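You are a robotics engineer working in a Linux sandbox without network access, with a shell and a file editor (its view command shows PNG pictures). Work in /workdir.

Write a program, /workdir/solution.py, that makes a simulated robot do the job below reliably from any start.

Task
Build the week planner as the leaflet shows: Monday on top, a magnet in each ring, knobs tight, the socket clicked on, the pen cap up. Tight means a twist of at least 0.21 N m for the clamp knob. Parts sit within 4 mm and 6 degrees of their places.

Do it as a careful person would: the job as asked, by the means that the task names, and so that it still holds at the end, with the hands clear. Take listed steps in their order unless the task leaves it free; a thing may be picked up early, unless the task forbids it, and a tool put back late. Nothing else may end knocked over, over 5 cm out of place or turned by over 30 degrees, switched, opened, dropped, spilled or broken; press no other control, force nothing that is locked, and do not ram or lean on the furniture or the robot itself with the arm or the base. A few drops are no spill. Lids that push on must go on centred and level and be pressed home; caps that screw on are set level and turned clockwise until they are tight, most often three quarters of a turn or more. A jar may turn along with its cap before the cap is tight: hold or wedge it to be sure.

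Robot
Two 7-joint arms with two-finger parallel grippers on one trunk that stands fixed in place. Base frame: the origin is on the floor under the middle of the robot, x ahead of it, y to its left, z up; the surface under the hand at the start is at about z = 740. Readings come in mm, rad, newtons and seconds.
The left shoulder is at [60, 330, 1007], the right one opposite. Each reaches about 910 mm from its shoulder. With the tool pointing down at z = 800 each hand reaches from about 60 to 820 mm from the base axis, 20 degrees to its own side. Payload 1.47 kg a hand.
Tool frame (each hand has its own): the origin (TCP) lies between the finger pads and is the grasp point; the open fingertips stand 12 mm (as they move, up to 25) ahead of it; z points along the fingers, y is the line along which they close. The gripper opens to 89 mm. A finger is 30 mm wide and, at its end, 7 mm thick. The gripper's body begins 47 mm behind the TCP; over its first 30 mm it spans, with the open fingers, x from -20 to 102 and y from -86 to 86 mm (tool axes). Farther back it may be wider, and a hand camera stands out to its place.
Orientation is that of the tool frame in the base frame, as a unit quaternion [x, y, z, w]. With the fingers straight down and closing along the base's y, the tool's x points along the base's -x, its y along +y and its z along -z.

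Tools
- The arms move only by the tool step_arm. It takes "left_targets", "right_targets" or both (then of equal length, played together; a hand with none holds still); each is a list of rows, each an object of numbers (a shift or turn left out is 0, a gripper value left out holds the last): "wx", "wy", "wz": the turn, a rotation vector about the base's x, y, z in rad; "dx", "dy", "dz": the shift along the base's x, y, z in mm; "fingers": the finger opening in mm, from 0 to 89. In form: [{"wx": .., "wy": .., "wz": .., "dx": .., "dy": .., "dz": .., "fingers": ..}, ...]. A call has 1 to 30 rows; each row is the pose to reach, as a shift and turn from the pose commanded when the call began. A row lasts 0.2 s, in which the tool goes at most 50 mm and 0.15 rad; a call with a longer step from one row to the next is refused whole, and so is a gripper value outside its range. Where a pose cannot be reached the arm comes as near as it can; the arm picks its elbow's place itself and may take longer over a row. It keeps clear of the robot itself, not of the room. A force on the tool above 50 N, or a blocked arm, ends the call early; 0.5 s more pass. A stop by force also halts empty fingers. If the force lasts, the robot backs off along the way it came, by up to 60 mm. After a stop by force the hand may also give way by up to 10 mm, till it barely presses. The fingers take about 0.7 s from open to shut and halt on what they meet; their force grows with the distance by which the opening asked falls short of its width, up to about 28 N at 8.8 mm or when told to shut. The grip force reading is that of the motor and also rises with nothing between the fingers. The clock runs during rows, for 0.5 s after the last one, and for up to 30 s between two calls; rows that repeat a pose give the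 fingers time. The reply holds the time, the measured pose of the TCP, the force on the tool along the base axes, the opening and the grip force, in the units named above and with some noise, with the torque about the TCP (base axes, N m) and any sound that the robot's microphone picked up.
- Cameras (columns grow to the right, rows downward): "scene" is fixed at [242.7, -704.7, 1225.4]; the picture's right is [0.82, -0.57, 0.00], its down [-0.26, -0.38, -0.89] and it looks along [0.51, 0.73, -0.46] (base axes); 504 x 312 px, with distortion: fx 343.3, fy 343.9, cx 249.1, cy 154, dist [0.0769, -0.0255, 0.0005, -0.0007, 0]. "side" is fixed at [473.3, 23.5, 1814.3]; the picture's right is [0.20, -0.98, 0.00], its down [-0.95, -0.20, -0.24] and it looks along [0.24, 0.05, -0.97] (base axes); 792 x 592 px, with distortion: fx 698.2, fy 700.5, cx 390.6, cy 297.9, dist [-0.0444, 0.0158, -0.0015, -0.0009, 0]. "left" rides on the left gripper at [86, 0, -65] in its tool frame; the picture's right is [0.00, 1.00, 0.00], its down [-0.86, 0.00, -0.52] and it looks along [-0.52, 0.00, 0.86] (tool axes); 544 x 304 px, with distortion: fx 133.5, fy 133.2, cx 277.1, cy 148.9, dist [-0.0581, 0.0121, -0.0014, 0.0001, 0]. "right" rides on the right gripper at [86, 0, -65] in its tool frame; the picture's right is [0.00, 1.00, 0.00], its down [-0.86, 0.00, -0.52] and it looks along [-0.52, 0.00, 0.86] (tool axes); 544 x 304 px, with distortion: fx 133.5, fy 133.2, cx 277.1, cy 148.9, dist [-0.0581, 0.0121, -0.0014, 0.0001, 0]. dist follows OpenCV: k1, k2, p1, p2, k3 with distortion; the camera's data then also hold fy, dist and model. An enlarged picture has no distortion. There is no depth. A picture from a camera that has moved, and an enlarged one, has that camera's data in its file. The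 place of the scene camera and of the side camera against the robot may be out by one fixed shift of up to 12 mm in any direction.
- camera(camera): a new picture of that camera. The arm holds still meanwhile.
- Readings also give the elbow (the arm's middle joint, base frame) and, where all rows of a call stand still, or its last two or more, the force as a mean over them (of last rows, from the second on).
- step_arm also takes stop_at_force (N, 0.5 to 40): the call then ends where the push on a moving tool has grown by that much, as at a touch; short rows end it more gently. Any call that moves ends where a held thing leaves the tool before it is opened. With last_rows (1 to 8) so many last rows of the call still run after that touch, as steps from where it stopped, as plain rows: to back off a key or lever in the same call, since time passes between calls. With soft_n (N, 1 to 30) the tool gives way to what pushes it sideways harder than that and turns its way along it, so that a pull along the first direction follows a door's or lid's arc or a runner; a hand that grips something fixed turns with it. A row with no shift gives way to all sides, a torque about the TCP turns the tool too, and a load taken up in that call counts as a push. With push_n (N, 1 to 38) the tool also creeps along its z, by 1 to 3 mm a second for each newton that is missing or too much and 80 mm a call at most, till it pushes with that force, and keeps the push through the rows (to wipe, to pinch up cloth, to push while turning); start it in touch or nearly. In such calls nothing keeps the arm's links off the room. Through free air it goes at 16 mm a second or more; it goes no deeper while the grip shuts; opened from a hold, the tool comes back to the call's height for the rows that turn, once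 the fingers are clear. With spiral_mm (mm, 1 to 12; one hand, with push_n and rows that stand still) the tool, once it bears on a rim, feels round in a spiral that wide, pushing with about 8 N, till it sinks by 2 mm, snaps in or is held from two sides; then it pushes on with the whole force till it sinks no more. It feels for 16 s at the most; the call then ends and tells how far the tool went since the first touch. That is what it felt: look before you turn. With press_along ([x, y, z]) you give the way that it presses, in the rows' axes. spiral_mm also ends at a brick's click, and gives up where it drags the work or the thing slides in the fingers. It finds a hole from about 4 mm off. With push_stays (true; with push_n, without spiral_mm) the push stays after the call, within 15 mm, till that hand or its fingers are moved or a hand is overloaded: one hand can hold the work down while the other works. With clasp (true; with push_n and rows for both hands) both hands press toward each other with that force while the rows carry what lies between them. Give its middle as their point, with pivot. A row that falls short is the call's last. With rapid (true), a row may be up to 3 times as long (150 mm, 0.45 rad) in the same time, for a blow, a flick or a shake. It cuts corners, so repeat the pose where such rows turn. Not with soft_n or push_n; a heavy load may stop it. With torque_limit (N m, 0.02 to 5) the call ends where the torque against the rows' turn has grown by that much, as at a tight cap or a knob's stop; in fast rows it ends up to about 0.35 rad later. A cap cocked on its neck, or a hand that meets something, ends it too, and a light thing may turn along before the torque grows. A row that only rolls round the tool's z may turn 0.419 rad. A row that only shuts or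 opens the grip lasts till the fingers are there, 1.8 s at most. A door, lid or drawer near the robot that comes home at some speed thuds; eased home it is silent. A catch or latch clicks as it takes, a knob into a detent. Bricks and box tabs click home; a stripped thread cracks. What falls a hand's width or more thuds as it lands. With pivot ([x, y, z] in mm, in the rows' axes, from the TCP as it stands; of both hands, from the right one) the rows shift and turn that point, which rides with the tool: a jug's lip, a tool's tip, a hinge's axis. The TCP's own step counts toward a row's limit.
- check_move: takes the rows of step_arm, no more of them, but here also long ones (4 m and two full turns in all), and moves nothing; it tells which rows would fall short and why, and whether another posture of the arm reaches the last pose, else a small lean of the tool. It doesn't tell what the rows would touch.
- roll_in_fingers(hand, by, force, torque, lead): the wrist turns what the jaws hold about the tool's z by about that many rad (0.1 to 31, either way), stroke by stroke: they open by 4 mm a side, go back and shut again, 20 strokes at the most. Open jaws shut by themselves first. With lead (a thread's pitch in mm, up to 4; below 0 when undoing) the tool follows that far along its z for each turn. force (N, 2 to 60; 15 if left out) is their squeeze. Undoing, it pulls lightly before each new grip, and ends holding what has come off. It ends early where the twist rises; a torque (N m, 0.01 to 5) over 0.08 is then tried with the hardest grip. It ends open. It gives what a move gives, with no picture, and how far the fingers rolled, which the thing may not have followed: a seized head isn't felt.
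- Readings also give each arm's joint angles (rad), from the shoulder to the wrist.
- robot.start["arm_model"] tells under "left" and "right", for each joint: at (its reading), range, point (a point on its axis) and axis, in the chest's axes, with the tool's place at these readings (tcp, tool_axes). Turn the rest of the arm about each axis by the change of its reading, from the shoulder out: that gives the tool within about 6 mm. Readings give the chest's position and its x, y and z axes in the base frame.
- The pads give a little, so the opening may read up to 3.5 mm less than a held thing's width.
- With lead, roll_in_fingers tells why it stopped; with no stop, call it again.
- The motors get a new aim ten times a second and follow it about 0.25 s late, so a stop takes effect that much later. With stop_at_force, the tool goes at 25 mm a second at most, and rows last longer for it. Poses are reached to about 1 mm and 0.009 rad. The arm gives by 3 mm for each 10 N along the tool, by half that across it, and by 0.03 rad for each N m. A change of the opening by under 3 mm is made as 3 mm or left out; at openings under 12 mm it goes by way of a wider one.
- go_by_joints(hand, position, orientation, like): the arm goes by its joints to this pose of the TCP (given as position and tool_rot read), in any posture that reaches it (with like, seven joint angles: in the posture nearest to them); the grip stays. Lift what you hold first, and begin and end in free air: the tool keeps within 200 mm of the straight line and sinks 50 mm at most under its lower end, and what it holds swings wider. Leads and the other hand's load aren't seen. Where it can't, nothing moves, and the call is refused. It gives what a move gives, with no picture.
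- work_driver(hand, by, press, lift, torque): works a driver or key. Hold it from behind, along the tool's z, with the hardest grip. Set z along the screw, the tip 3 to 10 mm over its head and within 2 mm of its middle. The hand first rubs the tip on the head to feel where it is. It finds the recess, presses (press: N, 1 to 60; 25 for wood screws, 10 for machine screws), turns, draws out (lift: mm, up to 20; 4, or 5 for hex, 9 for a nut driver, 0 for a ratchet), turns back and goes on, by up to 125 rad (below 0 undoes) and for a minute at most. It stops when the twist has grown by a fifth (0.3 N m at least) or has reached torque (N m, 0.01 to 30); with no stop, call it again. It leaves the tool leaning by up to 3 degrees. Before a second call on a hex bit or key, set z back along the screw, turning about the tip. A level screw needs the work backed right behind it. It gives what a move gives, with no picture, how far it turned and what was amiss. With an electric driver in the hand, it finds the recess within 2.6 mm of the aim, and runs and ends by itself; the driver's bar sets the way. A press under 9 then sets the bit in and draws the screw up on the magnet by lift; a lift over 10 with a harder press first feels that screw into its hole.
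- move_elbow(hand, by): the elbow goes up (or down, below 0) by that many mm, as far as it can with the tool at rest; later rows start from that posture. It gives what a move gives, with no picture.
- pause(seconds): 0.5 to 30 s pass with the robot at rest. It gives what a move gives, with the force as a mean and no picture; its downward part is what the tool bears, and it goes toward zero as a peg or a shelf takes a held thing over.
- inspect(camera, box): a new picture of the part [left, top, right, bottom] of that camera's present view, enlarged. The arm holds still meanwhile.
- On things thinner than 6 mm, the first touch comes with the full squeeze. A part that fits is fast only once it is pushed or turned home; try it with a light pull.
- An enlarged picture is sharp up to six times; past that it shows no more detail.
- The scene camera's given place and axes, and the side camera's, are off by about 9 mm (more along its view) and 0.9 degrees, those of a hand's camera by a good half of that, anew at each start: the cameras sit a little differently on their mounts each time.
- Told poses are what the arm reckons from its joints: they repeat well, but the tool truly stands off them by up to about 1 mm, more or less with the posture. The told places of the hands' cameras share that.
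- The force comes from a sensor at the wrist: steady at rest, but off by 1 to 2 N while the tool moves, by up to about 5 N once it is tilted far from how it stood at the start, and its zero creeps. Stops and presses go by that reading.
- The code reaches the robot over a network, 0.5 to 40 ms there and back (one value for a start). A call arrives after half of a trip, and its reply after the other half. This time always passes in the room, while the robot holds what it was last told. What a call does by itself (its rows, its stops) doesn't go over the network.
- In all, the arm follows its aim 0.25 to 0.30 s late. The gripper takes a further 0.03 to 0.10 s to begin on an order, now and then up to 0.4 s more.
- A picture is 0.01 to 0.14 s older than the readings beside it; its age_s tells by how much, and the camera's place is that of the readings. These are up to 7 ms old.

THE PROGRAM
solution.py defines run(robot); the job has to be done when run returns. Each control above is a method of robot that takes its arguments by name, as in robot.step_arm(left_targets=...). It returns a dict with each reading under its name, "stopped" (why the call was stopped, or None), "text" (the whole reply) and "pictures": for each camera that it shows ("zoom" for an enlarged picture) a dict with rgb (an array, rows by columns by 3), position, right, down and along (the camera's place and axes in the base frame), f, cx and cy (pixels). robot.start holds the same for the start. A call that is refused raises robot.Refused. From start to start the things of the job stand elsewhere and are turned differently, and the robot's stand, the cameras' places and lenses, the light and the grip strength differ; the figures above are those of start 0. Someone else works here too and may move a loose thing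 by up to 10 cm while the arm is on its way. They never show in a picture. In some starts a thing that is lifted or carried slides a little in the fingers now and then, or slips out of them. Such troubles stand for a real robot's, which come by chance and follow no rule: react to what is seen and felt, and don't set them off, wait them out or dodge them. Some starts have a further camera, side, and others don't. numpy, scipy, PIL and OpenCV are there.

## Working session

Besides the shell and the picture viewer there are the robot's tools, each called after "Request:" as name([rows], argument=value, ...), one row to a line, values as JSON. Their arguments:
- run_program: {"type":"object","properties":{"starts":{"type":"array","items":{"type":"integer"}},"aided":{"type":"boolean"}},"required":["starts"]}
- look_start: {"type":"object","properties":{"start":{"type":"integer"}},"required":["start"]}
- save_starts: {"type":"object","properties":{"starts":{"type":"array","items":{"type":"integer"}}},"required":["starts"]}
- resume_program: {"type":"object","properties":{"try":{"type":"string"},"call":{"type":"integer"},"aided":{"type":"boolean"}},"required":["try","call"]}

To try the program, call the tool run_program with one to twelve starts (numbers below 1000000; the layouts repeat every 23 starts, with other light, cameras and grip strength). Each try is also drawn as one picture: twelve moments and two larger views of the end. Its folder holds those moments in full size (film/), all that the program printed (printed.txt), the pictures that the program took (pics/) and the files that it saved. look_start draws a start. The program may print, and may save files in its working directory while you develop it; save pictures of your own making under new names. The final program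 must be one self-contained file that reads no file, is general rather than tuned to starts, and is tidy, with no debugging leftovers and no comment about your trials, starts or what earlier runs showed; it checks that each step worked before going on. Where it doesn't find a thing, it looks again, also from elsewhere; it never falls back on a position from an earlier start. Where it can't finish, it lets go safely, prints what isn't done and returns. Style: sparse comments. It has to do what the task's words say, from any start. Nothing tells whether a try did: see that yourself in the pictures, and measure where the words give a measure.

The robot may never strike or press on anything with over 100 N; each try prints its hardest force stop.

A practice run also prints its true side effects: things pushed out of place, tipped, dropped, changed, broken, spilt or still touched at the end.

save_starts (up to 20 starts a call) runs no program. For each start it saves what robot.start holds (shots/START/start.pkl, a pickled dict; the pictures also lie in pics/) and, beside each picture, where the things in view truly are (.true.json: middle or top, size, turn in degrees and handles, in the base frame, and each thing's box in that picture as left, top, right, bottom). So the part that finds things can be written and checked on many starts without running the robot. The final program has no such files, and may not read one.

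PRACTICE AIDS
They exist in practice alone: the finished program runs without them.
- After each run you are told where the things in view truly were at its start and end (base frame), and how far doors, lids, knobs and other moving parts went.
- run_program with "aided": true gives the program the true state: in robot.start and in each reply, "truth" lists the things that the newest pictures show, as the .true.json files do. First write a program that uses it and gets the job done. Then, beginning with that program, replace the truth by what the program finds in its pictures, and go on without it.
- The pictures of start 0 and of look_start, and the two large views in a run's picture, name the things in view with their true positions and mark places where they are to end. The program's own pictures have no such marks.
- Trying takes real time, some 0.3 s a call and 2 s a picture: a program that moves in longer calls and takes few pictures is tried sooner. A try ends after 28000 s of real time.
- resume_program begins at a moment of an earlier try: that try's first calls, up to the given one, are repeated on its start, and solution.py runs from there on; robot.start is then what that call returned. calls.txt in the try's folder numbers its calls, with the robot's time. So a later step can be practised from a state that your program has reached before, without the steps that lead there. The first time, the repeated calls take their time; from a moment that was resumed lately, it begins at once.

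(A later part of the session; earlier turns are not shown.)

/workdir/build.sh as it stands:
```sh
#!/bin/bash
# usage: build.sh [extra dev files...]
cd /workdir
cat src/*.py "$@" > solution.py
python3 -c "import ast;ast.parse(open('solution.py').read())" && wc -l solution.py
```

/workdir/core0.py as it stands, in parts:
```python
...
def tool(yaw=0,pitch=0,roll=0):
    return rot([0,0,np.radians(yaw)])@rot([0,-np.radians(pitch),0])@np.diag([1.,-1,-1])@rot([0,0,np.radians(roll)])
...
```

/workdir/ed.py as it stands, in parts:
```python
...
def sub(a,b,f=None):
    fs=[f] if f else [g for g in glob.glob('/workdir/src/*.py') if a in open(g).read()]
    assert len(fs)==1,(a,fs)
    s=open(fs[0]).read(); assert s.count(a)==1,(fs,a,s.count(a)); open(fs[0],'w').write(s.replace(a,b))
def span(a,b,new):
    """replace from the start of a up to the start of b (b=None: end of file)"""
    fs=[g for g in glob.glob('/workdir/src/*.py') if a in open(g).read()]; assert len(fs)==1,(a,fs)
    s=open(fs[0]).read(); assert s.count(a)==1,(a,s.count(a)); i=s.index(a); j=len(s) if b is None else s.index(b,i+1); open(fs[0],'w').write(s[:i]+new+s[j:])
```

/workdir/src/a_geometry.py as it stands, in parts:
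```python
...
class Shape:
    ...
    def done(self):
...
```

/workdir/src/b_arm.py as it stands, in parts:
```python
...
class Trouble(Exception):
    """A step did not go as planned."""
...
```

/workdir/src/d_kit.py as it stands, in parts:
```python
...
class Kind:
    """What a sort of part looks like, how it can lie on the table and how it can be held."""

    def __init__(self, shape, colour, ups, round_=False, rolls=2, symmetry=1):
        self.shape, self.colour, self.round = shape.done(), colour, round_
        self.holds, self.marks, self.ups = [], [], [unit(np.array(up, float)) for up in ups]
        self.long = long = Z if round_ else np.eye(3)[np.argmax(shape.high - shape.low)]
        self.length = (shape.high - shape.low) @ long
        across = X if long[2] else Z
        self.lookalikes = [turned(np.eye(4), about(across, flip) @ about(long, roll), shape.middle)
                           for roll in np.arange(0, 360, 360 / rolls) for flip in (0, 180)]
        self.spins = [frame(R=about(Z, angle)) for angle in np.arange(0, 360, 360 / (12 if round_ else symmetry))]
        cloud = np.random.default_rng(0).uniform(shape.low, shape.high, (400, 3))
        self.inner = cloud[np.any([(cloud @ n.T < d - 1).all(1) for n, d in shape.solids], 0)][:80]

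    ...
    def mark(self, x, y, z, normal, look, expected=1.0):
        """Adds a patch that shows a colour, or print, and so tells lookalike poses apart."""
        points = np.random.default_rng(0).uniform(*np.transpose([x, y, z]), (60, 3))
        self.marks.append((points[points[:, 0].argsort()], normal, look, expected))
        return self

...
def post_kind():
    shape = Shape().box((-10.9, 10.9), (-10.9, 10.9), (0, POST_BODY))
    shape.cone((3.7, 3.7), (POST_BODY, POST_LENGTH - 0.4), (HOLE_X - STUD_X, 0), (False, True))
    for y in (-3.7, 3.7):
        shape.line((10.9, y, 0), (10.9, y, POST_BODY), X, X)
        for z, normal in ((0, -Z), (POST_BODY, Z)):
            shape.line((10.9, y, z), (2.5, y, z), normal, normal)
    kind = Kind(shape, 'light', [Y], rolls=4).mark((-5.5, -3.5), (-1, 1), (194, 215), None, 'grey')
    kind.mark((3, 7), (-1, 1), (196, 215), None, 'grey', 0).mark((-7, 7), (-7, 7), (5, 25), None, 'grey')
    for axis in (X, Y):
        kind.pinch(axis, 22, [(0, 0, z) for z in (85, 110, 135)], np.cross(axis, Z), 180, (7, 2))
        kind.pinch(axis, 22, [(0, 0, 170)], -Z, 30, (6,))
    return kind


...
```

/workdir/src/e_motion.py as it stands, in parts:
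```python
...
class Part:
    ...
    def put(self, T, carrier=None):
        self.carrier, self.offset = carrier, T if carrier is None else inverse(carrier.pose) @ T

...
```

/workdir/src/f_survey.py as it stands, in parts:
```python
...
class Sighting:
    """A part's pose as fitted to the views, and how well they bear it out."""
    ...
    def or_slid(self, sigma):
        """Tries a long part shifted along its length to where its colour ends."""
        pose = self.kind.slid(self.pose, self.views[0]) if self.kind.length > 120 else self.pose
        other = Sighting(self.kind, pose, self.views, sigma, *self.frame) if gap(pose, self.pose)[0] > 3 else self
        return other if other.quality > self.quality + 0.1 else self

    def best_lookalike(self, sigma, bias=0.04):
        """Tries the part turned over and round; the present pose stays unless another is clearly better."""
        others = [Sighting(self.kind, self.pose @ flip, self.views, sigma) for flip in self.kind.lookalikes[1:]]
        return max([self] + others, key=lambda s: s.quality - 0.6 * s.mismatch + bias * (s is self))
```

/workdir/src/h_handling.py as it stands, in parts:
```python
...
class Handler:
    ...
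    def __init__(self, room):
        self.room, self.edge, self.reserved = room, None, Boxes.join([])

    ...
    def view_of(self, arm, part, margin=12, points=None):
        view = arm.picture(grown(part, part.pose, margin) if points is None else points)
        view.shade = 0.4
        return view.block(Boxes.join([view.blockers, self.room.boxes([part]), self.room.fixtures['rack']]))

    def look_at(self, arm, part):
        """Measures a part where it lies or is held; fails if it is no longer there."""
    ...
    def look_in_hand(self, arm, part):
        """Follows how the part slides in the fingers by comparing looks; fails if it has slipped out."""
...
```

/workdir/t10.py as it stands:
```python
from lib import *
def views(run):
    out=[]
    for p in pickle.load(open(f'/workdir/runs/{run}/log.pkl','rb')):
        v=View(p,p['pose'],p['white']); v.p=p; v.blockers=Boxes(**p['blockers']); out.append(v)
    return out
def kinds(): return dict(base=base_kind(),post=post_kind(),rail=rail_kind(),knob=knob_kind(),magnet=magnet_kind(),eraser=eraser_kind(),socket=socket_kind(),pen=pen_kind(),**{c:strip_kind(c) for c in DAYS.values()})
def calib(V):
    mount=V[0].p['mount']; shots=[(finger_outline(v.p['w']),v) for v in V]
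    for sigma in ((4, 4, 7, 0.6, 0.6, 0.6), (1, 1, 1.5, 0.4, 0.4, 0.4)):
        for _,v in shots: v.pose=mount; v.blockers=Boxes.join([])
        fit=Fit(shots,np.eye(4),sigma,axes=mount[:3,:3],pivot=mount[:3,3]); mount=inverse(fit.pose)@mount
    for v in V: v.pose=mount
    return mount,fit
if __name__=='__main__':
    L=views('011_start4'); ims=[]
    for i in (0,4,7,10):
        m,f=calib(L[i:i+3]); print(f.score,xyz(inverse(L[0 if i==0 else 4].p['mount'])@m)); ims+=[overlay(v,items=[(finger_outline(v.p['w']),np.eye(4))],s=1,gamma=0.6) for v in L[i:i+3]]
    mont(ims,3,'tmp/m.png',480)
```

```bash
cd /workdir && cat src/f_survey.py src/g_plan.py
```

```text
# ---------------------------------------------------------------- finding things

class Map:
    """Views laid out as seen from straight above."""
    CELL = 2.0
    XS, YS = np.arange(420, 1160, CELL), np.arange(-720, 720, CELL)

    def __init__(self, views):
        self.views, self.masks = views, []
        for view in views:
            pixels = np.stack(np.meshgrid(*(np.arange(2, size, 4) for size in view.size)), -1)
            clear = view.sees(view.on_level(pixels.reshape(-1, 2), TABLE + 45)).reshape(pixels.shape[:2])
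            self.masks.append(cv2.resize(clear.astype(np.float32), tuple(view.size.tolist())))

    def tone(self, colour, z=TABLE):
        points = np.stack(np.broadcast_arrays(self.XS[:, None], self.YS, z), -1)
        total, weights = 0, 1e-9
        for view, mask in zip(self.views, self.masks):
            pixels, sight = view.project(points), view.eye - points
            weight = sample(mask, pixels) * view.inside(pixels) * view.f ** 2 * (sight[..., 2] / np.sum(sight ** 2, 2)) ** 4
            weight = weight * 1e6
            total, weights = total + weight * sample(view.tone(colour), pixels), weights + weight
        return (total / weights).astype(np.float32)

    def where(self, cells):
        """From columns and rows to x and y."""
        return np.asarray(cells, float)[..., ::-1] * self.CELL + [self.XS[0], self.YS[0]]

    def largest(self, mask):
        """The places of the cells in the mask's largest patch."""
        count, labels, stats, _ = cv2.connectedComponentsWithStats(mask.astype(np.uint8))
        cells = np.argwhere(labels == 1 + stats[1:, cv2.CC_STAT_AREA].argmax()) if count > 1 else np.zeros((0, 2))
        return self.where(cells[:, ::-1])

    def table_edge(self):
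        band = self.tone('table')[:, np.abs(self.YS) < 450] > 0.5
        return float(np.median(self.XS[band.argmax(0)][band.any(0)]))

    def leaflet(self):
        """The boxes that the leaflet stands in, leaning back from its front edge."""
        cells = self.largest((self.tone('light') > 0.5) & (self.XS[:, None] > 790) & (np.abs(self.YS) < 560))
        if len(cells) < 1000:
            return Boxes.join([])
        front = cells[np.unique(cells[:, 1], return_index=True)[1]]
        lines = [np.polyfit(*pair.T[::-1], 1) for pair in map(np.array, itertools.combinations(front[::9], 2))]
        edge = max((front[np.abs(np.polyval(line, front[:, 1]) - front[:, 0]) < 3] for line in lines
                    if abs(line[0]) < 0.6), key=len)
        (_, a), (_, b), line = edge[0], edge[-1], np.polyfit(edge[:, 1], edge[:, 0], 1)
        T = frame((np.polyval(line, (a + b) / 2), (a + b) / 2, TABLE), about(Z, -np.degrees(np.arctan(line[0]))))
        half = (b - a) / T[0, 0] / 2 + 8
        return Boxes.spanning([[(0.3 * z - 6, 300), (-half, half), (z, z + 80)] for z in range(0, 320, 80)]).at(T)

    def rack(self, edge):
        """The box round the low wooden rack that the strips stand in."""
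        wood = ((self.tone('wood', TABLE + 4) > 0.5) & (self.XS[:, None] > edge + 10)).astype(np.uint8)
        wood = cv2.morphologyEx(wood, cv2.MORPH_OPEN, np.ones((3, 3)))
        cells = self.largest(cv2.morphologyEx(wood, cv2.MORPH_CLOSE, np.ones((15, 15))))
        if len(cells) < 500:
            return Boxes.join([])
        (x, y), (length, width), yaw = cv2.minAreaRect(cells.astype(np.float32))
        limits = [(-length / 2 - 3, length / 2 + 3), (-width / 2 - 3, width / 2 + 3), (0, 17)]
        return Boxes.spanning(limits).at(frame((x, y, TABLE), about(Z, yaw)))

    def guesses(self, kind, up, allowed, count):
        """Poses, with their merits, at which a part with this side up would cover a patch of its colour."""
        corners = placed(kind.resting(up), kind.shape.corners)
        length, width = np.ptp(corners[:, :2], axis=0) / 2
        top = corners[:, 2].max() if width < 40 else TABLE + PLATE_TOP
        tone = self.tone(kind.colour, top) * allowed
        column, row, columns, rows = cv2.boundingRect(cv2.medianBlur((tone > 0.4).astype(np.uint8), 3))
        if not rows:
            return []
        tone, disc = tone[row:row + rows, column:column + columns], kind.round and abs(up[2]) > 0.5
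        steps = np.arange(-(np.hypot(length, width) + 8) // self.CELL, 0) * self.CELL
        x, y = np.meshgrid(*[np.r_[steps, 0, -steps[::-1]]] * 2, indexing='ij')
        best, yaws = np.zeros_like(tone), np.zeros_like(tone)
        for yaw in [0] if disc else np.arange(-90, 90, np.clip(25 * width / length, 2.5, 10) if width < 40 else 4):
            u, v, _ = np.tensordot(about(Z, -yaw), [x, y, 0 * x], 1)
            outside = np.hypot(x, y) - width if disc else np.maximum(np.abs(u) - length, np.abs(v) - width)
            inner, rim = outside < 0, (outside > 1.5) & (outside < 7)
            kernel = (inner / inner.sum() - 0.7 * rim / rim.sum()).astype(np.float32)
            match = cv2.filter2D(tone, -1, kernel, borderType=cv2.BORDER_CONSTANT)
            yaws[match > best], best = yaw, np.maximum(best, match)
        found = []
        while len(found) < count and best.max() > 0.22:
            i, j = np.unravel_index(best.argmax(), best.shape)
            found.append((best[i, j], kind.resting(up, *self.where((j + column, i + row)), yaws[i, j])))
            cv2.ellipse(best, (int(j), int(i)), (int(width / 2 + 4), int(length / 2)), -float(yaws[i, j]), 0, 360, 0, -1)
        return found


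class Sighting:
    """A part's pose as fitted to the views, and how well they bear it out."""

    def __init__(self, kind, guess, views, sigma, axes=np.eye(3), pivot=None):
        self.kind, self.views, self.frame = kind, views, (axes, pivot)
        self.fit = Fit([(kind.shape, view) for view in views], guess, sigma, kind.colour, axes, pivot)
        self.pose = self.fit.pose
        self.quality = self.fit.score * min(1.0, 0.25 + 1.25 * kind.fill(self.pose, views))
        self.mismatch, self.marks = kind.mismatch(self.pose, views)

    def or_slid(self, sigma):
        """Tries a long part shifted along its length to where its colour ends."""
        pose = self.kind.slid(self.pose, self.views[0]) if self.kind.length > 120 else self.pose
        other = Sighting(self.kind, pose, self.views, sigma, *self.frame) if gap(pose, self.pose)[0] > 3 else self
        return other if other.quality > self.quality + 0.1 else self

    def best_lookalike(self, sigma, bias=0.04):
        """Tries the part turned over and round; the present pose stays unless another is clearly better."""
        others = [Sighting(self.kind, self.pose @ flip, self.views, sigma) for flip in self.kind.lookalikes[1:]]
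        return max([self] + others, key=lambda s: s.quality - 0.6 * s.mismatch + bias * (s is self))


# ---------------------------------------------------------------- planning how to hold things

HOVER = 60.0


def backed(tool, distance=HOVER):
    return shifted(tool, -distance * tool[:3, 2])


class Spot:
    """Where a part is met: the poses that serve equally, the straight way out and the holds that suit."""

    def __init__(self, poses, lift=45 * Z, suits=lambda hold: True, loose=False):
        self.poses, self.lift, self.suits, self.loose, self.known = poses, lift, suits, loose, {}


class Berth:
    """One arm's way to take or leave a part at a spot with one hold."""

    def __init__(self, arm, hold, spot, pose, grasp, opening, postures, costs):
        self.arm, self.hold, self.spot, self.pose, self.grasp, self.opening = arm, hold, spot, pose, grasp, opening
        self.postures, self.costs, self.cost = postures, costs, costs.min() + hold.cost / 2


class Leg:
    """A carry by one arm from one berth to another."""

    def __init__(self, take, leave):
        costs = (take.costs[:, None] + leave.costs + effort(take.postures[:, None], leave.postures)
                 + 0.5 * effort(take.postures, take.arm.joints)[:, None])
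        self.take, self.leave, self.cost = take, leave, costs.min() + take.hold.cost
        self.like = take.postures[costs.min(1).argmin()]


def total_cost(legs):
    return sum(leg.cost for leg in legs)


class Planner:
    """Finds holds, and stops on the way, with which a part gets from where it is to where it belongs."""

    def __init__(self, room, part, ignore=()):
        self.room, self.part = room, part
        self.holds = sorted(part.kind.holds, key=lambda hold: hold.cost)
        skip = [other for other in room.parts if other is part or other.rides(part) or other in ignore]
        self.obstacles = Boxes.join([*room.fixtures.values(), room.boxes(skip)])

    def opening(self, hold, tool, lift):
        """The widest opening with which the hand comes and goes untouched, and the room that it has."""
        shut = gripper_boxes(hold.width)
        if any(shut.at(shifted(tool, lift * s)).clearance(self.obstacles, 5) < 1 for s in (0, 0.3, 0.6, 1)):
            return None, 0
        for spare in (20, 13, 8):
            opening = min(hold.width + spare, 89)
            hand = gripper_boxes(opening)
            room = min(hand.at(backed(tool, s)).clearance(self.obstacles, 9) for s in (0, 12, 30, HOVER))
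            if room > 1 + spare / 8:
                return opening, min(room, spare / 2)
        return None, 0

    def berth(self, arm, hold, spot):
        """The cheapest way for this arm to meet the part at the spot with this hold, if there is any."""
        if (arm, hold) not in spot.known:
            grasps = [hold.tool, *hold.leans * spot.loose] * spot.suits(hold)
            found = (self.berth_with(arm, hold, spot, grasp) for grasp in grasps)
            spot.known[arm, hold] = next(filter(None, found), None)
        return spot.known[arm, hold]

    def berth_with(self, arm, hold, spot, grasp):
        tools = [pose @ grasp for pose in spot.poses]
        stretch = np.array([np.linalg.norm(backed(tool, 247)[:3, 3] - arm.chain.points[1]) for tool in tools])
        found, tried = [], 0
        for i in np.argsort(np.abs(stretch - 470)):
            tool = tools[i]
            if stretch[i] > 715 or tool[2, 2] > 0.3 or len(found) > 2 or tried > 5:
                continue
            opening, room = self.opening(hold, tool, spot.lift)
            if opening is not None:
                tried += 1
                postures, costs = arm.postures([tool, shifted(tool, spot.lift), backed(tool)], self.obstacles, 10)
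                if len(costs):
                    costs += 2 / (room + 1) + (grasp is not hold.tool)
                    found.append(Berth(arm, hold, spot, spot.poses[i], grasp, opening, postures, costs))
        return min(found, key=lambda berth: berth.cost, default=None)

    def berths(self, spot, limit=30):
        """For each arm, the berths at the spot with the best holds."""
        return [berth for arm in self.room.arms
                for berth in itertools.islice(filter(None, (self.berth(arm, h, spot) for h in self.holds)), limit)]

    def direct(self, start, end, choices=None, enough=6):
        """The cheapest single carry from start to end, as a list of one leg or none."""
        found = []
        first, second = (start, end) if len(start.poses) < len(end.poses) else (end, start)
        for hold, arm in choices or itertools.product(self.holds, self.room.arms):
            if len(found) >= enough and hold.cost > found[-1].take.hold.cost + 0.01 or len(found) >= 3 * enough:
                break
            if end.suits(hold) and self.berth(arm, hold, first) and self.berth(arm, hold, second):
                found.append(Leg(self.berth(arm, hold, start), self.berth(arm, hold, end)))
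        return sorted(found, key=lambda leg: leg.cost)[:1]

    def relay(self, start, stops, end):
        """Two carries, with a new hold taken at one of the stops."""
        choices = [[(b.hold, b.arm) for b in sorted(self.berths(spot), key=lambda b: b.hold.cost)] for spot in (start, end)]
        found = []
        for stop in stops if all(choices) else ():
            legs = self.direct(start, stop, choices[0], 3)
            legs += self.direct(stop, end, choices[1], 3) if legs else []
            found += [legs] * (len(legs) == 2)
            if len(found) >= 4:
                break
        return min(found, key=total_cost, default=[])

    def handover(self, start, end):
        """Two carries, with the part passed from hand to hand."""
        pairs = [(a, b) for a in self.berths(start) for b in self.berths(end) if a.arm is not b.arm]
        found = []
        for a, b in sorted(pairs, key=lambda pair: pair[0].cost + pair[1].cost):
            tools = [a.hold.tool, b.hold.tool]
            hands = [Boxes.join(gripper_boxes(c.hold.width + 20).at(backed(c.hold.tool, s)) for s in (0, HOVER)) for c in (a, b)]
            span = backed(tools[0], 200)[:3, 3] - backed(tools[1], 200)[:3, 3]
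            if np.linalg.norm(span) < 220 or hands[0].clearance(hands[1]) < 16:
                continue
            middle = (tools[0][:3, 3] + tools[1][:3, 3]) / 2
            for ahead, at in (((0.5, 0, -1), (590, 0, TABLE + 170)), ((1, 0, -0.5), (590, 0, TABLE + 200)),
                              ((0.5, 0, -1), (520, 0, TABLE + 290)), ((1, 0, -0.5), (580, 0, TABLE + 340))):
                R = Rotation.align_vectors([a.arm.side * Y, unit(np.array(ahead, float))],
                                           [unit(span), tools[0][:3, 2] + tools[1][:3, 2]])[0].as_matrix()
                spot = Spot([frame(at - R @ middle, R)], 0 * Z)
                if self.part.shape.boxes.at(spot.poses[0]).clearance(self.obstacles) > 25:
                    give, take = self.berth(a.arm, a.hold, spot), self.berth(b.arm, b.hold, spot)
                    if give and take:
                        found.append([Leg(a, give), Leg(take, b)])
                        break
            if len(found) >= 6:
                break
        return min(found, key=total_cost, default=[])
```

```bash
cd /workdir && cat src/h_handling.py src/i_job.py probes/log.py probes/p16.py; cat ed.py last.sh
```

```text
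# ---------------------------------------------------------------- looking, taking and setting down

STATIONS = (('left', 600, 340), ('right', 610, -300), ('right', 600, 30))
SPARE_STATIONS = (('left', 520, 560), ('right', 520, -540), ('left', 540, 120), ('right', 690, -380))
TRIES = 3
SEARCH = ((0, 0), (0, 0), (2.5, 0), (-2.5, 0), (0, 2.5), (0, -2.5), (2.5, 2.5), (-2.5, -2.5), (2.5, -2.5), (-2.5, 2.5))
RELAY_POINTS = ((540, 0), (540, -200), (540, 200), (620, -480), (620, 520))


def grown(part, T, margin):
    low, high = part.shape.low - margin, part.shape.high + margin
    return placed(T, list(itertools.product(*zip(low, high))))


class Handler:
    """Keeps track of the parts and moves them about."""

    def __init__(self, room):
        self.room, self.edge, self.reserved = room, None, Boxes.join([])

    def start(self):
        for arm in self.room.arms:
            for x, y in ((600, 330), (640, 470), (680, 200)):
                arm.travel(frame((x, y * arm.side, TABLE + 250), tool_axes(0, 30)))
                if arm.calibrate() > 0.6:
                    break
            else:
                raise Trouble(f'the {arm.hand} camera does not show its fingers clearly')
            view = arm.picture()
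            ground = np.array([(x, y, TABLE) for x in range(520, 860, 8) for y in range(-560, 560, 8)])
            arm.white = np.median(view.values(view.image, ground[view.sees(ground)]), 0) / TABLE_COLOUR
        self.survey()

    def overview(self, stations):
        views = []
        for hand, x, y in stations:
            arm = getattr(self.room, hand)
            try:
                self.make_way(arm.other, np.array([x, y, TABLE + 280]))
                arm.travel(frame((x, y, TABLE + 280), tool_axes(0, 30)), opening=89)
            except Trouble:
                continue
            tall = self.room.boxes([part for part in self.room.parts if part.carrier is None])
            for near, far in ((x - 110, x + 220), (x + 190, x + 520)):
                view = arm.picture([(near, y - 290, TABLE), (far, y + 290, TABLE)])
                views.append(view.block(Boxes.join([view.blockers, tall])))
        return views

    def survey(self):
        """Finds the loose parts that are not where they were, from further stations if need be."""
        views = self.overview(STATIONS)
        if self.edge is None:
            chart = Map(views)
            self.edge = chart.table_edge()
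            self.room.fixtures.update(leaflet=chart.leaflet(), rack=chart.rack(self.edge))
        loose = [part for part in self.room.parts if part.carrier is None]
        former = {part: part.pose for part in loose}
        for part in loose:
            if part.pose is not None and self.gone(part, views):
                part.put(None)
        if not self.identify(loose, former, views):
            self.identify(loose, former, views + self.overview(SPARE_STATIONS))
        if self.room.parts[0].pose is None:
            self.room.parts[0].put(former[self.room.parts[0]])

    def gone(self, part, views):
        sighting = self.sight(part.kind, part.pose, views)
        return sighting.fit.count > 10 and (sighting.quality < 0.25 or gap(sighting.pose, part.pose)[0] > 7)

    def identify(self, parts, former, views):
        """Looks for those of the parts whose places are unknown; tells whether all were found."""
        chart = Map(views)
        ground = np.stack(np.broadcast_arrays(chart.XS[:, None], chart.YS, TABLE + 1), -1)
        behind = self.room.fixtures['leaflet'].distances(ground.reshape(-1, 3)).min(0, initial=99) < 1
        allowed = ~behind.reshape(ground.shape[:2]) & (ground[..., 0] > self.edge) & (np.abs(ground[..., 1]) < 650)
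        for kind in dict.fromkeys(part.kind for part in parts if part.pose is None):
            alike = [part for part in self.room.parts if part.kind is kind]
            guesses = [guess for up in kind.ups for guess in chart.guesses(kind, up, allowed, len(alike) + 2)]
            sightings = [(merit, self.sight(kind, self.supported(kind, T), views)) for merit, T in guesses]
            for merit, sighting in sorted(sightings, key=lambda s: -s[0] / 2 - s[1].quality):
                part = next((part for part in alike if part.pose is None), None)
                free = self.room.boxes().clearance(kind.shape.boxes.at(sighting.pose)) > -5
                if part and free and merit / 2 + sighting.quality > 0.53:
                    likely = frame(R=about(Z, -90)) if former[part] is None else former[part]
                    pose = min((sighting.pose @ flip for flip in kind.lookalikes), key=lambda T: gap(T, likely)[1])
                    sigma = (4, 4, 0.5, 0, 0, 2)
                    part.put(Sighting(kind, pose, sighting.views, sigma).best_lookalike(sigma).pose)
        return all(part.pose is not None for part in parts)

    def supported(self, kind, T):
        """A pose on the table, raised if it lies in the rack."""
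        in_rack = self.room.fixtures['rack'].distances(placed(T, [kind.shape.middle])).min(initial=9) < 1
        return shifted(T, in_rack * RACK_FLOOR * Z)

    @staticmethod
    def sight(kind, T, views):
        corners = placed(T, kind.shape.corners[::3])

        def sharpness(view):
            return view.sees(corners).mean() ** 3 * view.f / np.sum((view.eye - corners.mean(0)) ** 2)

        return Sighting(kind, T, sorted(views, key=sharpness)[-2:], (5, 5, 1, 0, 0, 4))

    def make_way(self, arm, point, distance=330):
        """Sends an idle arm off to its own side if it is near the point."""
        if not arm.load and (arm.body().distances(point[None]).min() < distance - 120 or arm.pose[1, 3] * arm.side < 200):
            self.park(arm)

    def park(self, arm):
        arm.travel(frame((430, 520 * arm.side, TABLE + 270), tool_axes(0, 20)))

    def view_of(self, arm, part, margin=12, points=None):
        view = arm.picture(grown(part, part.pose, margin) if points is None else points)
        view.shade = 0.4
        return view.block(Boxes.join([view.blockers, self.room.boxes([part]), self.room.fixtures['rack']]))

    def look_at(self, arm, part):
        """Measures a part where it lies or is held; fails if it is no longer there."""
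        view, kind = self.view_of(arm, part, 18), part.kind
        sigma = (1.5, 1.5, 1.5, 0.5, 0.5, 0.5) if isinstance(part.carrier, Arm) else (4, 4, 1, 0.2, 0.2, 3)
        sighting = Sighting(kind, part.pose, [view], sigma).or_slid(sigma)
        if sighting.quality < 0.3:
            raise Trouble(f'the {part.name} is not where it was')
        doubtful = sighting.marks and sighting.mismatch > 0.3 and (part.carrier is None or kind.colour != 'light')
        best = sighting.best_lookalike(np.array(sigma) / 2, 0.15) if doubtful else sighting
        part.put(best.pose, part.carrier)
        if best is not sighting:
            raise Trouble(f'the {part.name} lies another way round')

    def look_in_hand(self, arm, part):
        """Follows how the part slides in the fingers by comparing looks; fails if it has slipped out."""
        if arm.width < part.hold.width - 4.5 or arm.width < 2:
            part.put(None)
            raise Trouble(f'the {part.name} has slipped out')
        tool, first = arm.pose, part.looks is None
        former = part.pose if first else tool @ part.looks
        sigma = (2, 0.3, 0.7, 0.2, 0.4, 0.3) if first else (2.5, 0.2, 2.5, 0.2, 2.5, 0.2)
        sighting = Sighting(part.kind, former, [self.view_of(arm, part)], sigma, tool[:3, :3], tool[:3, 3]).or_slid(sigma)
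        change = np.linalg.norm(placed(sighting.pose, part.shape.corners) - placed(former, part.shape.corners), axis=1).max()
        if first:
            part.put(shifted(former, tool[:3, 0] * (tool[:3, 0] @ (placed(sighting.pose, part.shape.middle) - part.centre))), arm)
            part.looks = inverse(tool) @ sighting.pose
        elif change > 2 and sighting.quality > 0.3:
            part.put(sighting.pose @ inverse(former) @ part.pose, arm)
            part.looks = inverse(tool) @ sighting.pose
        return sighting

    def take(self, part, leg):
        berth, giver = leg.take, part.carrier
        arm, hold = berth.arm, berth.hold
        if not isinstance(giver, Arm):
            part.put(berth.pose, giver)
            self.make_way(arm.other, part.centre)
        tool = part.pose @ berth.grasp
        arm.travel(backed(tool), [tool, shifted(tool, berth.spot.lift)], leg.like, berth.opening)
        self.look_at(arm, part)
        tool = part.pose @ berth.grasp
        if arm.line(backed(tool, 35)) or arm.line(tool, 5, stop_at_force=8):
            arm.line(backed(tool))
            raise Trouble(f'something is in the way of the {part.name}')
        arm.grip(max(hold.width - 12, 0))
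        if not max(hold.width - 4.5, 2) < arm.width < hold.width + 2.5:
            arm.grip(berth.opening)
            arm.line(backed(tool))
            raise Trouble(f'the {part.name} is not between the fingers')
        part.put(arm.pose @ inverse(hold.tool), arm)
        part.hold, part.looks = hold, None
        self.look_in_hand(arm, part)
        if isinstance(giver, Arm):
            giver.grip(min(giver.width + 16, 89))
            giver.line(backed(giver.pose))
            self.park(giver)
        else:
            arm.line(shifted(arm.pose, berth.spot.lift), 15)
        self.look_in_hand(arm, part)

    def carry(self, part, berth):
        """Brings the held part to where its straight way into the spot begins."""
        arm = berth.arm
        tool = berth.pose @ inverse(part.offset)
        self.make_way(arm.other, tool[:3, 3])
        arm.travel(shifted(tool, berth.spot.lift), [tool, backed(tool)])
        self.look_in_hand(arm, part)

    def bring(self, part, goal):
        """Carries the part to just before the goal, changing the hold on the way if need be."""
        for _ in range(4):
            planner, start = Planner(self.room, part), self.here(part)
            legs = planner.direct(start, goal)
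            if not legs and np.max(part.shape.high - part.shape.low) > 120:
                legs = planner.handover(start, goal)
            if legs:
                for leg in legs:
                    self.take(part, leg)
                    self.carry(part, leg.leave)
                return legs[-1].leave
            if not planner.berths(start, 1):
                self.clear_round(part)
                continue
            stops = self.free_spots(part, RELAY_POINTS, part.kind.ups, (0, 90, 180, 270)[:1 if part.kind.round else 4])
            legs = planner.relay(start, stops, goal)
            if not legs:
                break
            self.take(part, legs[0])
            self.carry(part, legs[0].leave)
            self.set_down(part, legs[0].leave)
        raise Trouble(f'there is no way to bring the {part.name} to its place')

    def attempt(self, step, *arguments):
        """Runs a step; after a mishap it frees the hands, looks round again and repeats it."""
        for _ in range(TRIES - 1):
            try:
                return step(*arguments)
            except Trouble:
                self.recover()
        return step(*arguments)

    def recover(self):
        for arm in self.room.arms:
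            for part in [part for part in self.room.parts if part.carrier is arm]:
                self.put_away(arm, part)
        self.survey()

    def put_away(self, arm, part):
        """Sets a held part down wherever its hold allows."""
        if arm.width < max(part.hold.width - 4.5, 2):
            return part.put(None)
        planner, kind = Planner(self.room, part), part.kind
        near = [np.clip(part.centre[:2], (0, -450), (620, 450)), *RELAY_POINTS]
        for spot in self.free_spots(part, near, kind.ups, (0, 90, 45, 135)):
            for poses in (spot.poses, [T @ flip for T in spot.poses for flip in kind.lookalikes]):
                berth = planner.berth(arm, part.hold, Spot(poses))
                if berth:
                    self.carry(part, berth)
                    return self.set_down(part, berth)
        raise Trouble(f'there is no room to put the {part.name} down')

    def sink(self, part, goal, depth, force=8.0, pattern=SEARCH, slack=2.0):
        """Lowers a held part into a seat of this depth; where it stands on the rim, it tries round about."""
        arm = part.carrier
        for offset in pattern:
            tool = shifted(goal @ inverse(part.offset), goal[:3, :2] @ offset)
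            arm.line(shifted(tool, (depth + 4) * Z), 4, stop_at_force=force)
            arm.line(shifted(tool, max(depth - 8, 4) * Z), 1, stop_at_force=force) or arm.line(
                shifted(tool, 4 * Z), 3, stop_at_force=force) or arm.line(shifted(tool, -3 * Z), 1, stop_at_force=force)
            height = part.pose[2, 3] - goal[2, 3]
            if height < slack:
                return
            arm.line(shifted(arm.pose, (depth + 4 - height) * Z), 4)
        arm.line(shifted(arm.pose, 12 * Z), 4)
        raise Trouble(f'the {part.name} does not go in')

    def clear_round(self, part):
        """Moves aside the neighbour that keeps the fingers off the part."""
        loose = [other for other in self.room.parts[1:] if other.carrier is None and other.pose is not None]
        for other in sorted(loose, key=lambda p: p.boxes.clearance(part.boxes, 99))[:4]:
            if other is not part and Planner(self.room, part, [other]).berths(self.here(part), 1):
                return self.move_aside(other, part.boxes)
        raise Trouble(f'the {part.name} is out of reach')

    def move_aside(self, part, away_from=None):
        planner, start = Planner(self.room, part), self.here(part)
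        up = max(part.kind.ups, key=lambda v: abs(v @ part.pose[2, :3]))
        up = up * np.sign(up @ part.pose[2, :3])
        yaw = heading(part.pose[:3, :3] @ part.kind.resting(up)[0, :3])
        near = [np.clip(part.centre[:2], (0, -450), (620, 450)), *RELAY_POINTS]
        for spot in self.free_spots(part, near, [up], [yaw], away_from):
            for leg in planner.direct(start, spot):
                self.take(part, leg)
                self.carry(part, leg.leave)
                return self.set_down(part, leg.leave)
        raise Trouble(f'the {part.name} cannot be moved aside')

    def let_go(self, arm, part, opening, carrier=None):
        part.put(part.pose, carrier)
        arm.grip(opening)
        arm.line(backed(arm.pose), 20)

    def set_down(self, part, berth):
        arm = berth.arm
        tool = berth.pose @ inverse(part.offset)
        arm.line(shifted(tool, 5 * Z), 15)
        arm.line(shifted(tool, -1.5 * Z), 1, stop_at_force=6)
        self.let_go(arm, part, berth.opening)
        part.put(berth.pose)
        self.look_at(arm, part)

    def free_spots(self, part, near, ups, yaws, away_from=None):
        """Clear places on the table, nearest first to each of the given points in turn."""
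        taken = Boxes.join([self.room.boxes([part]), self.reserved, self.room.fixtures['leaflet'],
                            self.room.fixtures['rack'], away_from or self.reserved])
        grid = np.array([(x, y) for x in np.arange(self.edge + 40, 800, 20) for y in range(-560, 580, 20)])
        for (up, yaw), point in itertools.product(itertools.product(ups, yaws), near):
            for x, y in grid[np.argsort(np.linalg.norm(grid - point, axis=1))[:250]]:
                T = part.kind.resting(up, x, y, yaw)
                if placed(T, part.shape.corners)[:, 0].min() > self.edge + 22 and part.shape.boxes.at(T).clearance(taken) > 27:
                    yield Spot([T @ spin for spin in part.kind.spins])
                    break

    @staticmethod
    def here(part):
        return Spot([part.pose @ spin for spin in part.kind.spins], loose=True)


# ---------------------------------------------------------------- the job

class Job(Handler):
    def __init__(self, robot):
        super().__init__(Room(robot))
        self.base, self.rail = Part('base', base_kind()), Part('head rail', rail_kind())
        self.posts = self.several('post', post_kind(), 2)
        self.strips = [Part(f'{day} strip', strip_kind(colour)) for day, colour in DAYS.items()]
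        self.knobs, self.magnets = self.several('knob', knob_kind(), 2), self.several('magnet', magnet_kind(), 5)
        self.eraser, self.socket = Part('eraser', eraser_kind()), Part('socket', socket_kind())
        self.pen = Part('pen', pen_kind())
        self.room.parts = [self.base, self.rail, *self.posts, *self.strips, self.pen, self.socket, *self.magnets,
                           self.eraser, *self.knobs]

    @staticmethod
    def several(name, kind, count):
        return [Part(name, kind) for _ in range(count)]

    def place_base(self):
        """Draws the base near and squares it, so that both hands reach all of the finished planner."""
        base = self.base
        small = [*self.magnets, *self.knobs, self.socket, self.eraser]
        fixed = Boxes.join([self.room.boxes([base, *small]), self.room.fixtures['rack'], self.room.fixtures['leaflet']])
        zone = Boxes.spanning([(-140, 140), (-66, 60), (0, 40)])

        def in_the_way(T):
            return [part for part in small if part.pose is not None and zone.at(T).clearance(part.boxes) < 10]

        def cost(T):
            squeeze = 30 - base.shape.boxes.at(T).clearance(fixed)
            return len(in_the_way(T)) + (T[0, 3] - 600) / 30 + abs(T[1, 3]) / 80 + (squeeze / 12) ** 2

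        goal = min((frame((x, y, TABLE), about(Z, -90)) for x in range(600, 651, 10) for y in range(-20, 130, 8)), key=cost)
        self.reserved = Boxes.spanning([(-150, 150), (-75, 200), (0, 40)]).at(goal)
        for part in in_the_way(goal):
            self.move_aside(part)
        self.set_down(base, self.bring(base, Spot([goal], 35 * Z)))

    def stand_post(self, side):
        post = max((post for post in self.posts if post.carrier is None), key=lambda p: p.centre[1])
        goal = self.base.pose @ frame((side * HOLE_X, RIDGE_Y, POST_FOOT), about(Z, 90 + 90 * side))
        berth = self.bring(post, Spot([goal], 48 * Z))
        self.sink(post, goal, RIDGE_TOP - POST_FOOT)
        self.let_go(berth.arm, post, berth.opening)
        post.put(goal, self.base)
        self.look_at(berth.arm, self.base)

    def slide_strip(self, level):
        strip = self.strips[level]
        goal = self.base.pose @ frame((0, RIDGE_Y, RIDGE_TOP + level * STRIP_HEIGHT))
        depth = POST_FOOT + POST_BODY - RIDGE_TOP - level * STRIP_HEIGHT
        berth = self.bring(strip, Spot([goal], (depth + 45) * Z, lambda hold: hold.tool[2, 2] < -0.99))
        self.sink(strip, goal, depth)
        self.let_go(berth.arm, strip, berth.opening)
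        strip.put(goal, self.base)
        self.look_at(berth.arm, self.base)


import pickle, os, time, traceback
LOG = []
_out = open('dev.txt', 'w')
np.set_printoptions(suppress=True, linewidth=200, precision=2, legacy='1.25')
CALLS = [0]
def say(*a):
    print(f'[{CALLS[0]}]', *a, file=_out); _out.flush()
def xyz(T): return np.r_[T[:3,3],np.degrees(turn_vector(T[:3,:3]))]
_call = Room.call
def call(self, control, **k):
    try: r = _call(self, control, **k)
    except Trouble as e:
        say('REFUSED', control, {a: np.round(b, 2) for a, b in k.items() if a in ('position', 'like')}, self.readings.get(k.get('hand', 'left') + '_joint angles'), str(e)[:200]); CALLS[0] += 1; raise
    CALLS[0] += 1
    extra = [l for l in r['text'].split('\n') if not l.startswith(('t:', 'left_', 'right_', 'chest', 'left joints', 'right joints')) and 'joints allow' not in l] if control not in ('inspect', 'camera') else []
    if (r.get('stopped') or extra) and not (len(extra) == 1 and 'as much as was asked' in extra[0]): say('  ~', control, ' | '.join(extra).replace('the force on the tool changed by as much as was asked; the commanded pose now lies on the row\'s line, as far along as the tool got', 'TOUCH')[:300])
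    return r
Room.call = call
_picture = Arm.picture
def picture(self, points=None, least=91):
    v = _picture(self, points, least); v.index = len(LOG)
    LOG.append(dict(rgb=v.rgb, f=v.f, cx=v.centre[0], cy=v.centre[1], pose=v.pose, tool=self.pose, hand=self.hand, w=self.width, tag=TAG[0], mount=self.mount, white=self.white, call=CALLS[0], fits=[], view=v))
    return v
Arm.picture = picture
_sighting = Sighting.__init__
def sighting(self, kind, guess, views, sigma, *a, **k):
    _sighting(self, kind, guess, views, sigma, *a, **k)
    if not QUIET[0]:
        name = NAMES.get(id(kind))
        for v in views: LOG[v.index]['fits'].append((name, guess, self.pose, sigma, a))
        say('  see', name, [v.index for v in views], 'q %.2f n %d mm %.2f' % (self.quality, self.fit.count, self.mismatch), 'd', placed(self.pose, kind.shape.middle) - placed(guess, kind.shape.middle), np.degrees(turn_vector(self.pose[:3,:3] @ guess[:3,:3].T)))
Sighting.__init__ = sighting
QUIET, NAMES, TAG = [False], {}, ['']
_identify = Handler.identify
def identify(self, parts, former, views):
    QUIET[0] = True; t0 = time.time()
    lost = [p for p in parts if p.pose is None]
    try: return _identify(self, parts, former, views)
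    finally:
        QUIET[0] = False
        say('found', views[0].index, views[-1].index, round(time.time() - t0, 1), '; '.join(f'{p.name[:4]} ' + ('MISSING' if p.pose is None else str(p.centre.round().astype(int))) for p in lost))
Handler.identify = identify
_gone = Handler.gone
def gone(self, part, views):
    QUIET[0] = True
    try: return _gone(self, part, views)
    finally: QUIET[0] = False
Handler.gone = gone
def traced(cls, name, show):
    f = getattr(cls, name)
    def g(self, *a, **k):
        t0 = time.time(); r = f(self, *a, **k); say(name, show(self, r, *a), '%.1fs' % (time.time() - t0)); return r
    setattr(cls, name, g)
def pose_words(T):
    z = T[:3, 2]; return f'{T[:3,3].round().astype(int)} z{z.round(2)} x{T[:3,0].round(1)}'
def leg_words(legs): return ' + '.join(f'{l.take.arm.hand} c{l.cost:.1f} h{l.take.hold.tool[:3,3].round()} o{l.take.opening} {pose_words(l.take.pose @ l.take.grasp)} -> {pose_words(l.leave.pose @ l.leave.grasp)}' for l in legs) or 'NONE'
traced(Planner, 'relay', lambda s, r, *a: s.part.name + ' ' + leg_words(r)); traced(Planner, 'handover', lambda s, r, *a: s.part.name + ' ' + leg_words(r))
_take = Handler.take
def take(self, part, leg):
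    say('TAKE', part.name, leg_words([leg])); _take(self, part, leg); say('  held', leg.take.arm.width, leg.take.arm.reading('wrist_force'))
Handler.take = take
_sink = Handler.sink
def sink(self, part, goal, *a, **k):
    arm = part.carrier; _line = arm.line
    def line(T, *a, **k):
        s = _line(T, *a, **k)
        if 'stop_at_force' in k: say('    sink', 'TOUCH' if s else '', xyz(inverse(goal) @ part.pose).round(1), arm.reading('wrist_force'), arm.reading('ft_torque'))
        return s
    arm.line = line
    try: return _sink(self, part, goal, *a, **k)
    finally: del arm.line
Handler.sink = sink
_trouble = Trouble.__init__
def trouble(self, *a): _trouble(self, *a); say('TROUBLE', str(self)[:150])
Trouble.__init__ = trouble
def save():
    for p in LOG: p['blockers'] = vars(p.pop('view').blockers)
    pickle.dump(LOG, open('log.pkl', 'wb'))
def cube(c, r): return np.array(c) + r * np.array(list(itertools.product((-1, 1), repeat=3)))
def plain(job, v):
    if isinstance(v, Part): return ('@part', job.room.parts.index(v))
    if isinstance(v, Arm): return ('@arm', v.hand)
    if isinstance(v, Boxes): return ('@boxes', vars(v))
    if isinstance(v, Hold): return ('@hold', vars(v))
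    if isinstance(v, dict): return {k: plain(job, x) for k, x in v.items()}
    if isinstance(v, list): return [plain(job, x) for x in v]
    return v
def live(job, v):
    if isinstance(v, tuple) and len(v) == 2 and isinstance(v[0], str) and v[0][0] == '@':
        return job.room.parts[v[1]] if v[0] == '@part' else getattr(job.room, v[1]) if v[0] == '@arm' else Hold(**v[1]) if v[0] == '@hold' else Boxes(**v[1])
    if isinstance(v, dict): return {k: live(job, x) for k, x in v.items()}
    if isinstance(v, list): return [live(job, x) for x in v]
    return v
def state(job):
    drop = ('room', 'robot', 'kind', 'shape', 'chain', 'lens', 'readings', 'arms', 'steps')
    return [(o, {k: v for k, v in vars(o).items() if k not in drop}) for o in [job, job.room, *job.room.arms, *job.room.parts]]
def checkpoint(job, name):
    st = {k: v for k, v in START[0].items() if k != 'truth'}
    pickle.dump((CALLS[0], st, {k: v for k, v in job.room.readings.items() if k not in ('pictures', 'truth')}, [plain(job, d) for o, d in state(job)]), open(f'ck_{CALLS[0]}.pkl', 'wb'))
    say('CHECKPOINT', name, CALLS[0], 't', job.room.readings['t'], 'real', round(time.time() - T0))
START, T0 = [None], time.time()
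def make_job(robot, resume=None):
    if resume:
        CALLS[0], st, readings, states = pickle.load(open(f'/workdir/runs/{resume[0]}/ck_{resume[1]}.pkl', 'rb'))
        class Shim:
            start = st
            def __getattr__(s, n): return getattr(robot, n)
        job = Job(Shim()); START[0] = st
        job.room.readings.update(readings); job.room.readings.update(robot.start)
        for (o, _), d in zip(state(job), states): vars(o).update(live(job, d))
    else:
        job = Job(robot); START[0] = robot.start
    NAMES.update({id(p.kind): i for i, p in enumerate(job.room.parts)}); NAMES.update({id(p.kind): p.name.split()[-1] if 'strip' not in p.name else p.kind.colour for p in job.room.parts})
    return job
def run(robot):
    try: main(robot)
    except Exception: say('CRASH', ' | '.join(l.strip() for l in traceback.format_exc().split('\n') if '~~' not in l and '^^' not in l)[-700:]); print('crash')
    finally: save()
def main(robot):
    job = make_job(robot); job.start(); job.attempt(job.place_base)
    for side in (1, -1): job.attempt(job.stand_post, side)
    checkpoint(job, 'posts')
    for level in range(5):
        job.attempt(job.slide_strip, level); checkpoint(job, 'strip')
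import glob
def sub(a,b,f=None):
    fs=[f] if f else [g for g in glob.glob('/workdir/src/*.py') if a in open(g).read()]
    assert len(fs)==1,(a,fs)
    s=open(fs[0]).read(); assert s.count(a)==1,(fs,a,s.count(a)); open(fs[0],'w').write(s.replace(a,b))
def span(a,b,new):
    """replace from the start of a up to the start of b (b=None: end of file)"""
    fs=[g for g in glob.glob('/workdir/src/*.py') if a in open(g).read()]; assert len(fs)==1,(a,fs)
    s=open(fs[0]).read(); assert s.count(a)==1,(a,s.count(a)); i=s.index(a); j=len(s) if b is None else s.index(b,i+1); open(fs[0],'w').write(s[:i]+new+s[j:])
#!/bin/bash
# last.sh [width] : dev log of the newest run
d=$(ls -d /workdir/runs/* | tail -1); echo $d; grep -v 'identify\|\] handover\|\] relay' $d/dev.txt | cut -c1-${1:-200}
```

```bash
cd /workdir && cp -r src bak/src_02 && ls runs | tail -3 && ls start0/pics && cat show.py && ./last.sh 220 | tail -30
```

```text
017_start0
018_start0
019_start1
000_left.json
000_left.png
000_right.json
000_right.png
000_scene.json
000_scene.png
000_side.json
000_side.png
from t10 import *
import os
def show(run,cols,w,idx,plain=False):
    V=views(run); K=kinds(); K['rail']=K['rail']; ims=[]
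    for i in idx:
        v=V[i]; last={}
        for name,g,T,s,a in v.p['fits']: last[name]=T
        im=overlay(v,items=[] if plain else [(K[n].shape,T) for n,T in last.items() if n in K],s=2)
        cv2.putText(im,str(i),(5,40),0,1.4,(0,255,255),3); ims.append(im)
    mont(ims,cols,'/workdir/tmp/m.png',w)
if __name__=='__main__':
    show(sys.argv[1],int(sys.argv[2]),int(sys.argv[3]),[int(a) for a in sys.argv[4:] if a!='p'],'p' in sys.argv)
[54]   see base [18] q 0.60 n 325 mm 0.30 d [-1.62 -0.1   0.2 ] [-0.03  0.01 -0.12]
[54]   see base [18] q 0.60 n 325 mm 0.30 d [ 0.02 11.81 -0.01] [-0.01  0.   -0.  ]
[54] TAKE post right c3.7 h[  0. -17.  85.] o42 [ 666 -155  769] z[ 0.  0. -1.] x[1. 0. 0.] -> [600 -25 890] z[ 0.15  0.94 -0.29] x[-0.4  0.3  0.8]
[61]   see post [19] q 0.18 n 183 mm 0.33 d [  0.52 -16.35   0.02] [ 0.01 -0.01 -0.08]
[61] TROUBLE the post is not where it was
[77] found 20 25 1.3 post [ 594 -171  751]
[77] TAKE post right c3.1 h[  0. -17.  85.] o42 [ 569 -171  768] z[ 0. -0. -1.] x[ 1. -0.  0.] -> [600 -25 890] z[ 0.15  0.94 -0.29] x[-0.4  0.3  0.8]
[80]   see post [26] q 0.80 n 184 mm 0.00 d [-0.44 -0.32  0.02] [ 0.    0.03 -0.05]
[84]   see post [27] q 0.72 n 152 mm 0.00 d [0.34 0.25 0.44] [ 0.02 -0.02  0.1 ]
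[86]   see post [28] q 0.81 n 152 mm 0.00 d [-0.11 -0.05  0.61] [ 0.01  0.03 -0.05]
[86]   held 22.1 [-0.3  0.  -1.3]
[92]   see post [29] q 0.67 n 153 mm 0.73 d [-0.09 -0.12  0.2 ] [-0.26  0.03 -0.13]
[92] TAKE post left c3.5 h[  0.  15. 144.] o42 [580  25 930] z[ 0.08 -0.98 -0.17] x[ 0.4  0.2 -0.9] -> [643 -95 890] z[ 0.87 -0.   -0.5 ] x[-0.5  0.  -0.9]
[95]   see post [30] q 0.24 n 193 mm 0.55 d [-0.33 -0.84 -0.51] [ 0.05 -0.07  0.02]
[95]   see post [30] q 0.14 n 194 mm 0.38 d [-1.04  1.56  1.97] [-0.08  0.11 -0.09]
[95] TROUBLE the post is not where it was
[103]   see post [31] q 0.72 n 153 mm 0.00 d [ 0.19 -0.05  0.34] [ 0.01  0.26 -0.15]
[108]   see post [32] q 0.83 n 184 mm 0.00 d [-0.66  0.12  0.03] [-0.01  0.02 -0.07]
[121] found 33 38 0.3 
[121] TAKE post right c2.9 h[  0. -17.  85.] o35 [ 665 -229  769] z[ 0.  0. -1.] x[1. 0. 0.] -> [580 -20 930] z[-0.05  0.99  0.1 ] x[ 0.4  0.1 -0.9]
[124]   see post [39] q 0.86 n 185 mm 0.00 d [-0.41  0.04 -0.39] [ 0.02 -0.06  0.02]
[128]   see post [40] q 0.89 n 152 mm 0.00 d [-0.03  0.17 -0.61] [ 0.02 -0.37 -0.03]
[130]   see post [41] q 0.76 n 141 mm 0.00 d [ 0.12 -0.   -0.72] [-0.    0.23  0.04]
[130]   held 22.1 [ 0.5  0.  -1.5]
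[136]   see post [42] q 0.69 n 153 mm 0.00 d [-0.04  0.37  0.23] [0.07 0.04 0.04]
[136] TAKE post left c3.6 h[  0.  17. 135.] o42 [600  20 890] z[ 0.05 -0.99 -0.1 ] x[ 0.4  0.1 -0.9] -> [641 -95 881] z[ 1. -0. -0.] x[0. 0. 1.]
[140]   see post [43] q 0.28 n 212 mm 0.37 d [-0.72  1.78  0.  ] [-0.08 -0.02 -0.05]
[140]   see post [43] q 0.16 n 201 mm 0.33 d [ 1.28  0.24 -2.13] [-0.05  0.21 -0.04]
[140] TROUBLE the post is not where it was
[140] CRASH 95, in main | for side in (1, -1): job.attempt(job.stand_post, side) | File "solution.py", line 1428, in attempt | return step(*arguments) | File "solution.py", line 1558, in stand_post | berth = self.bring(p
```

View /workdir/start0/pics/000_side.png

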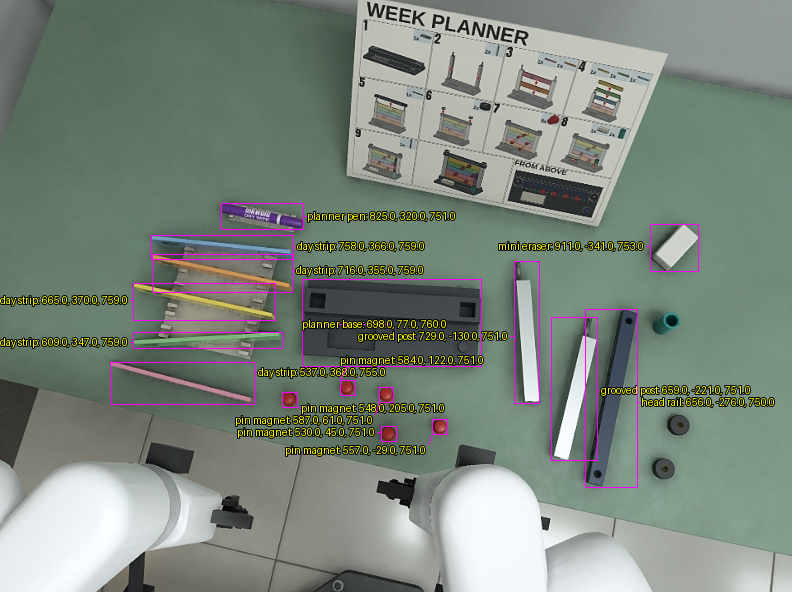

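```bash
cd /workdir && cat > /tmp/e.py <<'E'
from ed import *
span('''    def look_at(self, arm, part):''','''    def look_in_hand(''','''    def look_at(self, arm, part):
        """Measures a part where it lies or is held; fails if it is no longer there."""
        view, kind, held = self.view_of(arm, part, 18), part.kind, isinstance(part.carrier, Arm)
        sigma = (1.5, 1.5, 1.5, 0.5, 0.5, 0.5) if held else (4, 4, 1, 0.2, 0.2, 3)
        sighting = Sighting(kind, part.pose, [view], sigma).or_slid(sigma)
        if held and (kind.shiny or sighting.quality < 0.3):
            return
        if sighting.quality < 0.3:
            raise Trouble(f'the {part.name} is not where it was')
        doubtful = sighting.marks and sighting.mismatch > 0.3
        best = sighting.best_lookalike(np.array(sigma) / 2, 0.15) if doubtful else sighting
        part.put(best.pose, part.carrier)
        if best is not sighting:
            raise Trouble(f'the {part.name} lies another way round')

''')
sub('''    def __init__(self, shape, colour, ups, round_=False, rolls=2, symmetry=1):
        self.shape, self.colour, self.round = shape.done(), colour, round_''','''    def __init__(self, shape, colour, ups, round_=False, rolls=2, symmetry=1, shiny=False):
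        self.shape, self.colour, self.round, self.shiny = shape.done(), colour, round_, shiny''')
sub('''Kind(shape, 'light', [Y], rolls=4).mark(''','''Kind(shape, 'light', [Y], rolls=4, shiny=True)
    kind.mark(''')
sub('''        self.length = (shape.high - shape.low) @ long
''','''        self.slender = (shape.high - shape.low) @ long > 5 * np.median(shape.high - shape.low)
''')
sub("if self.kind.length > 120 else","if self.kind.slender else")
sub("if not legs and np.max(part.shape.high - part.shape.low) > 120:","if not legs and part.kind.slender:")
sub(", lambda hold: hold.tool[2, 2] < -0.99))","))")
E
python3 /tmp/e.py 2>&1 || (cd /workdir && PYTHONPATH=. python3 /tmp/e.py); grep -n "\.length" src/*.py; ./build.sh probes/log.py probes/p16.py
```

```text
1701 solution.py
```

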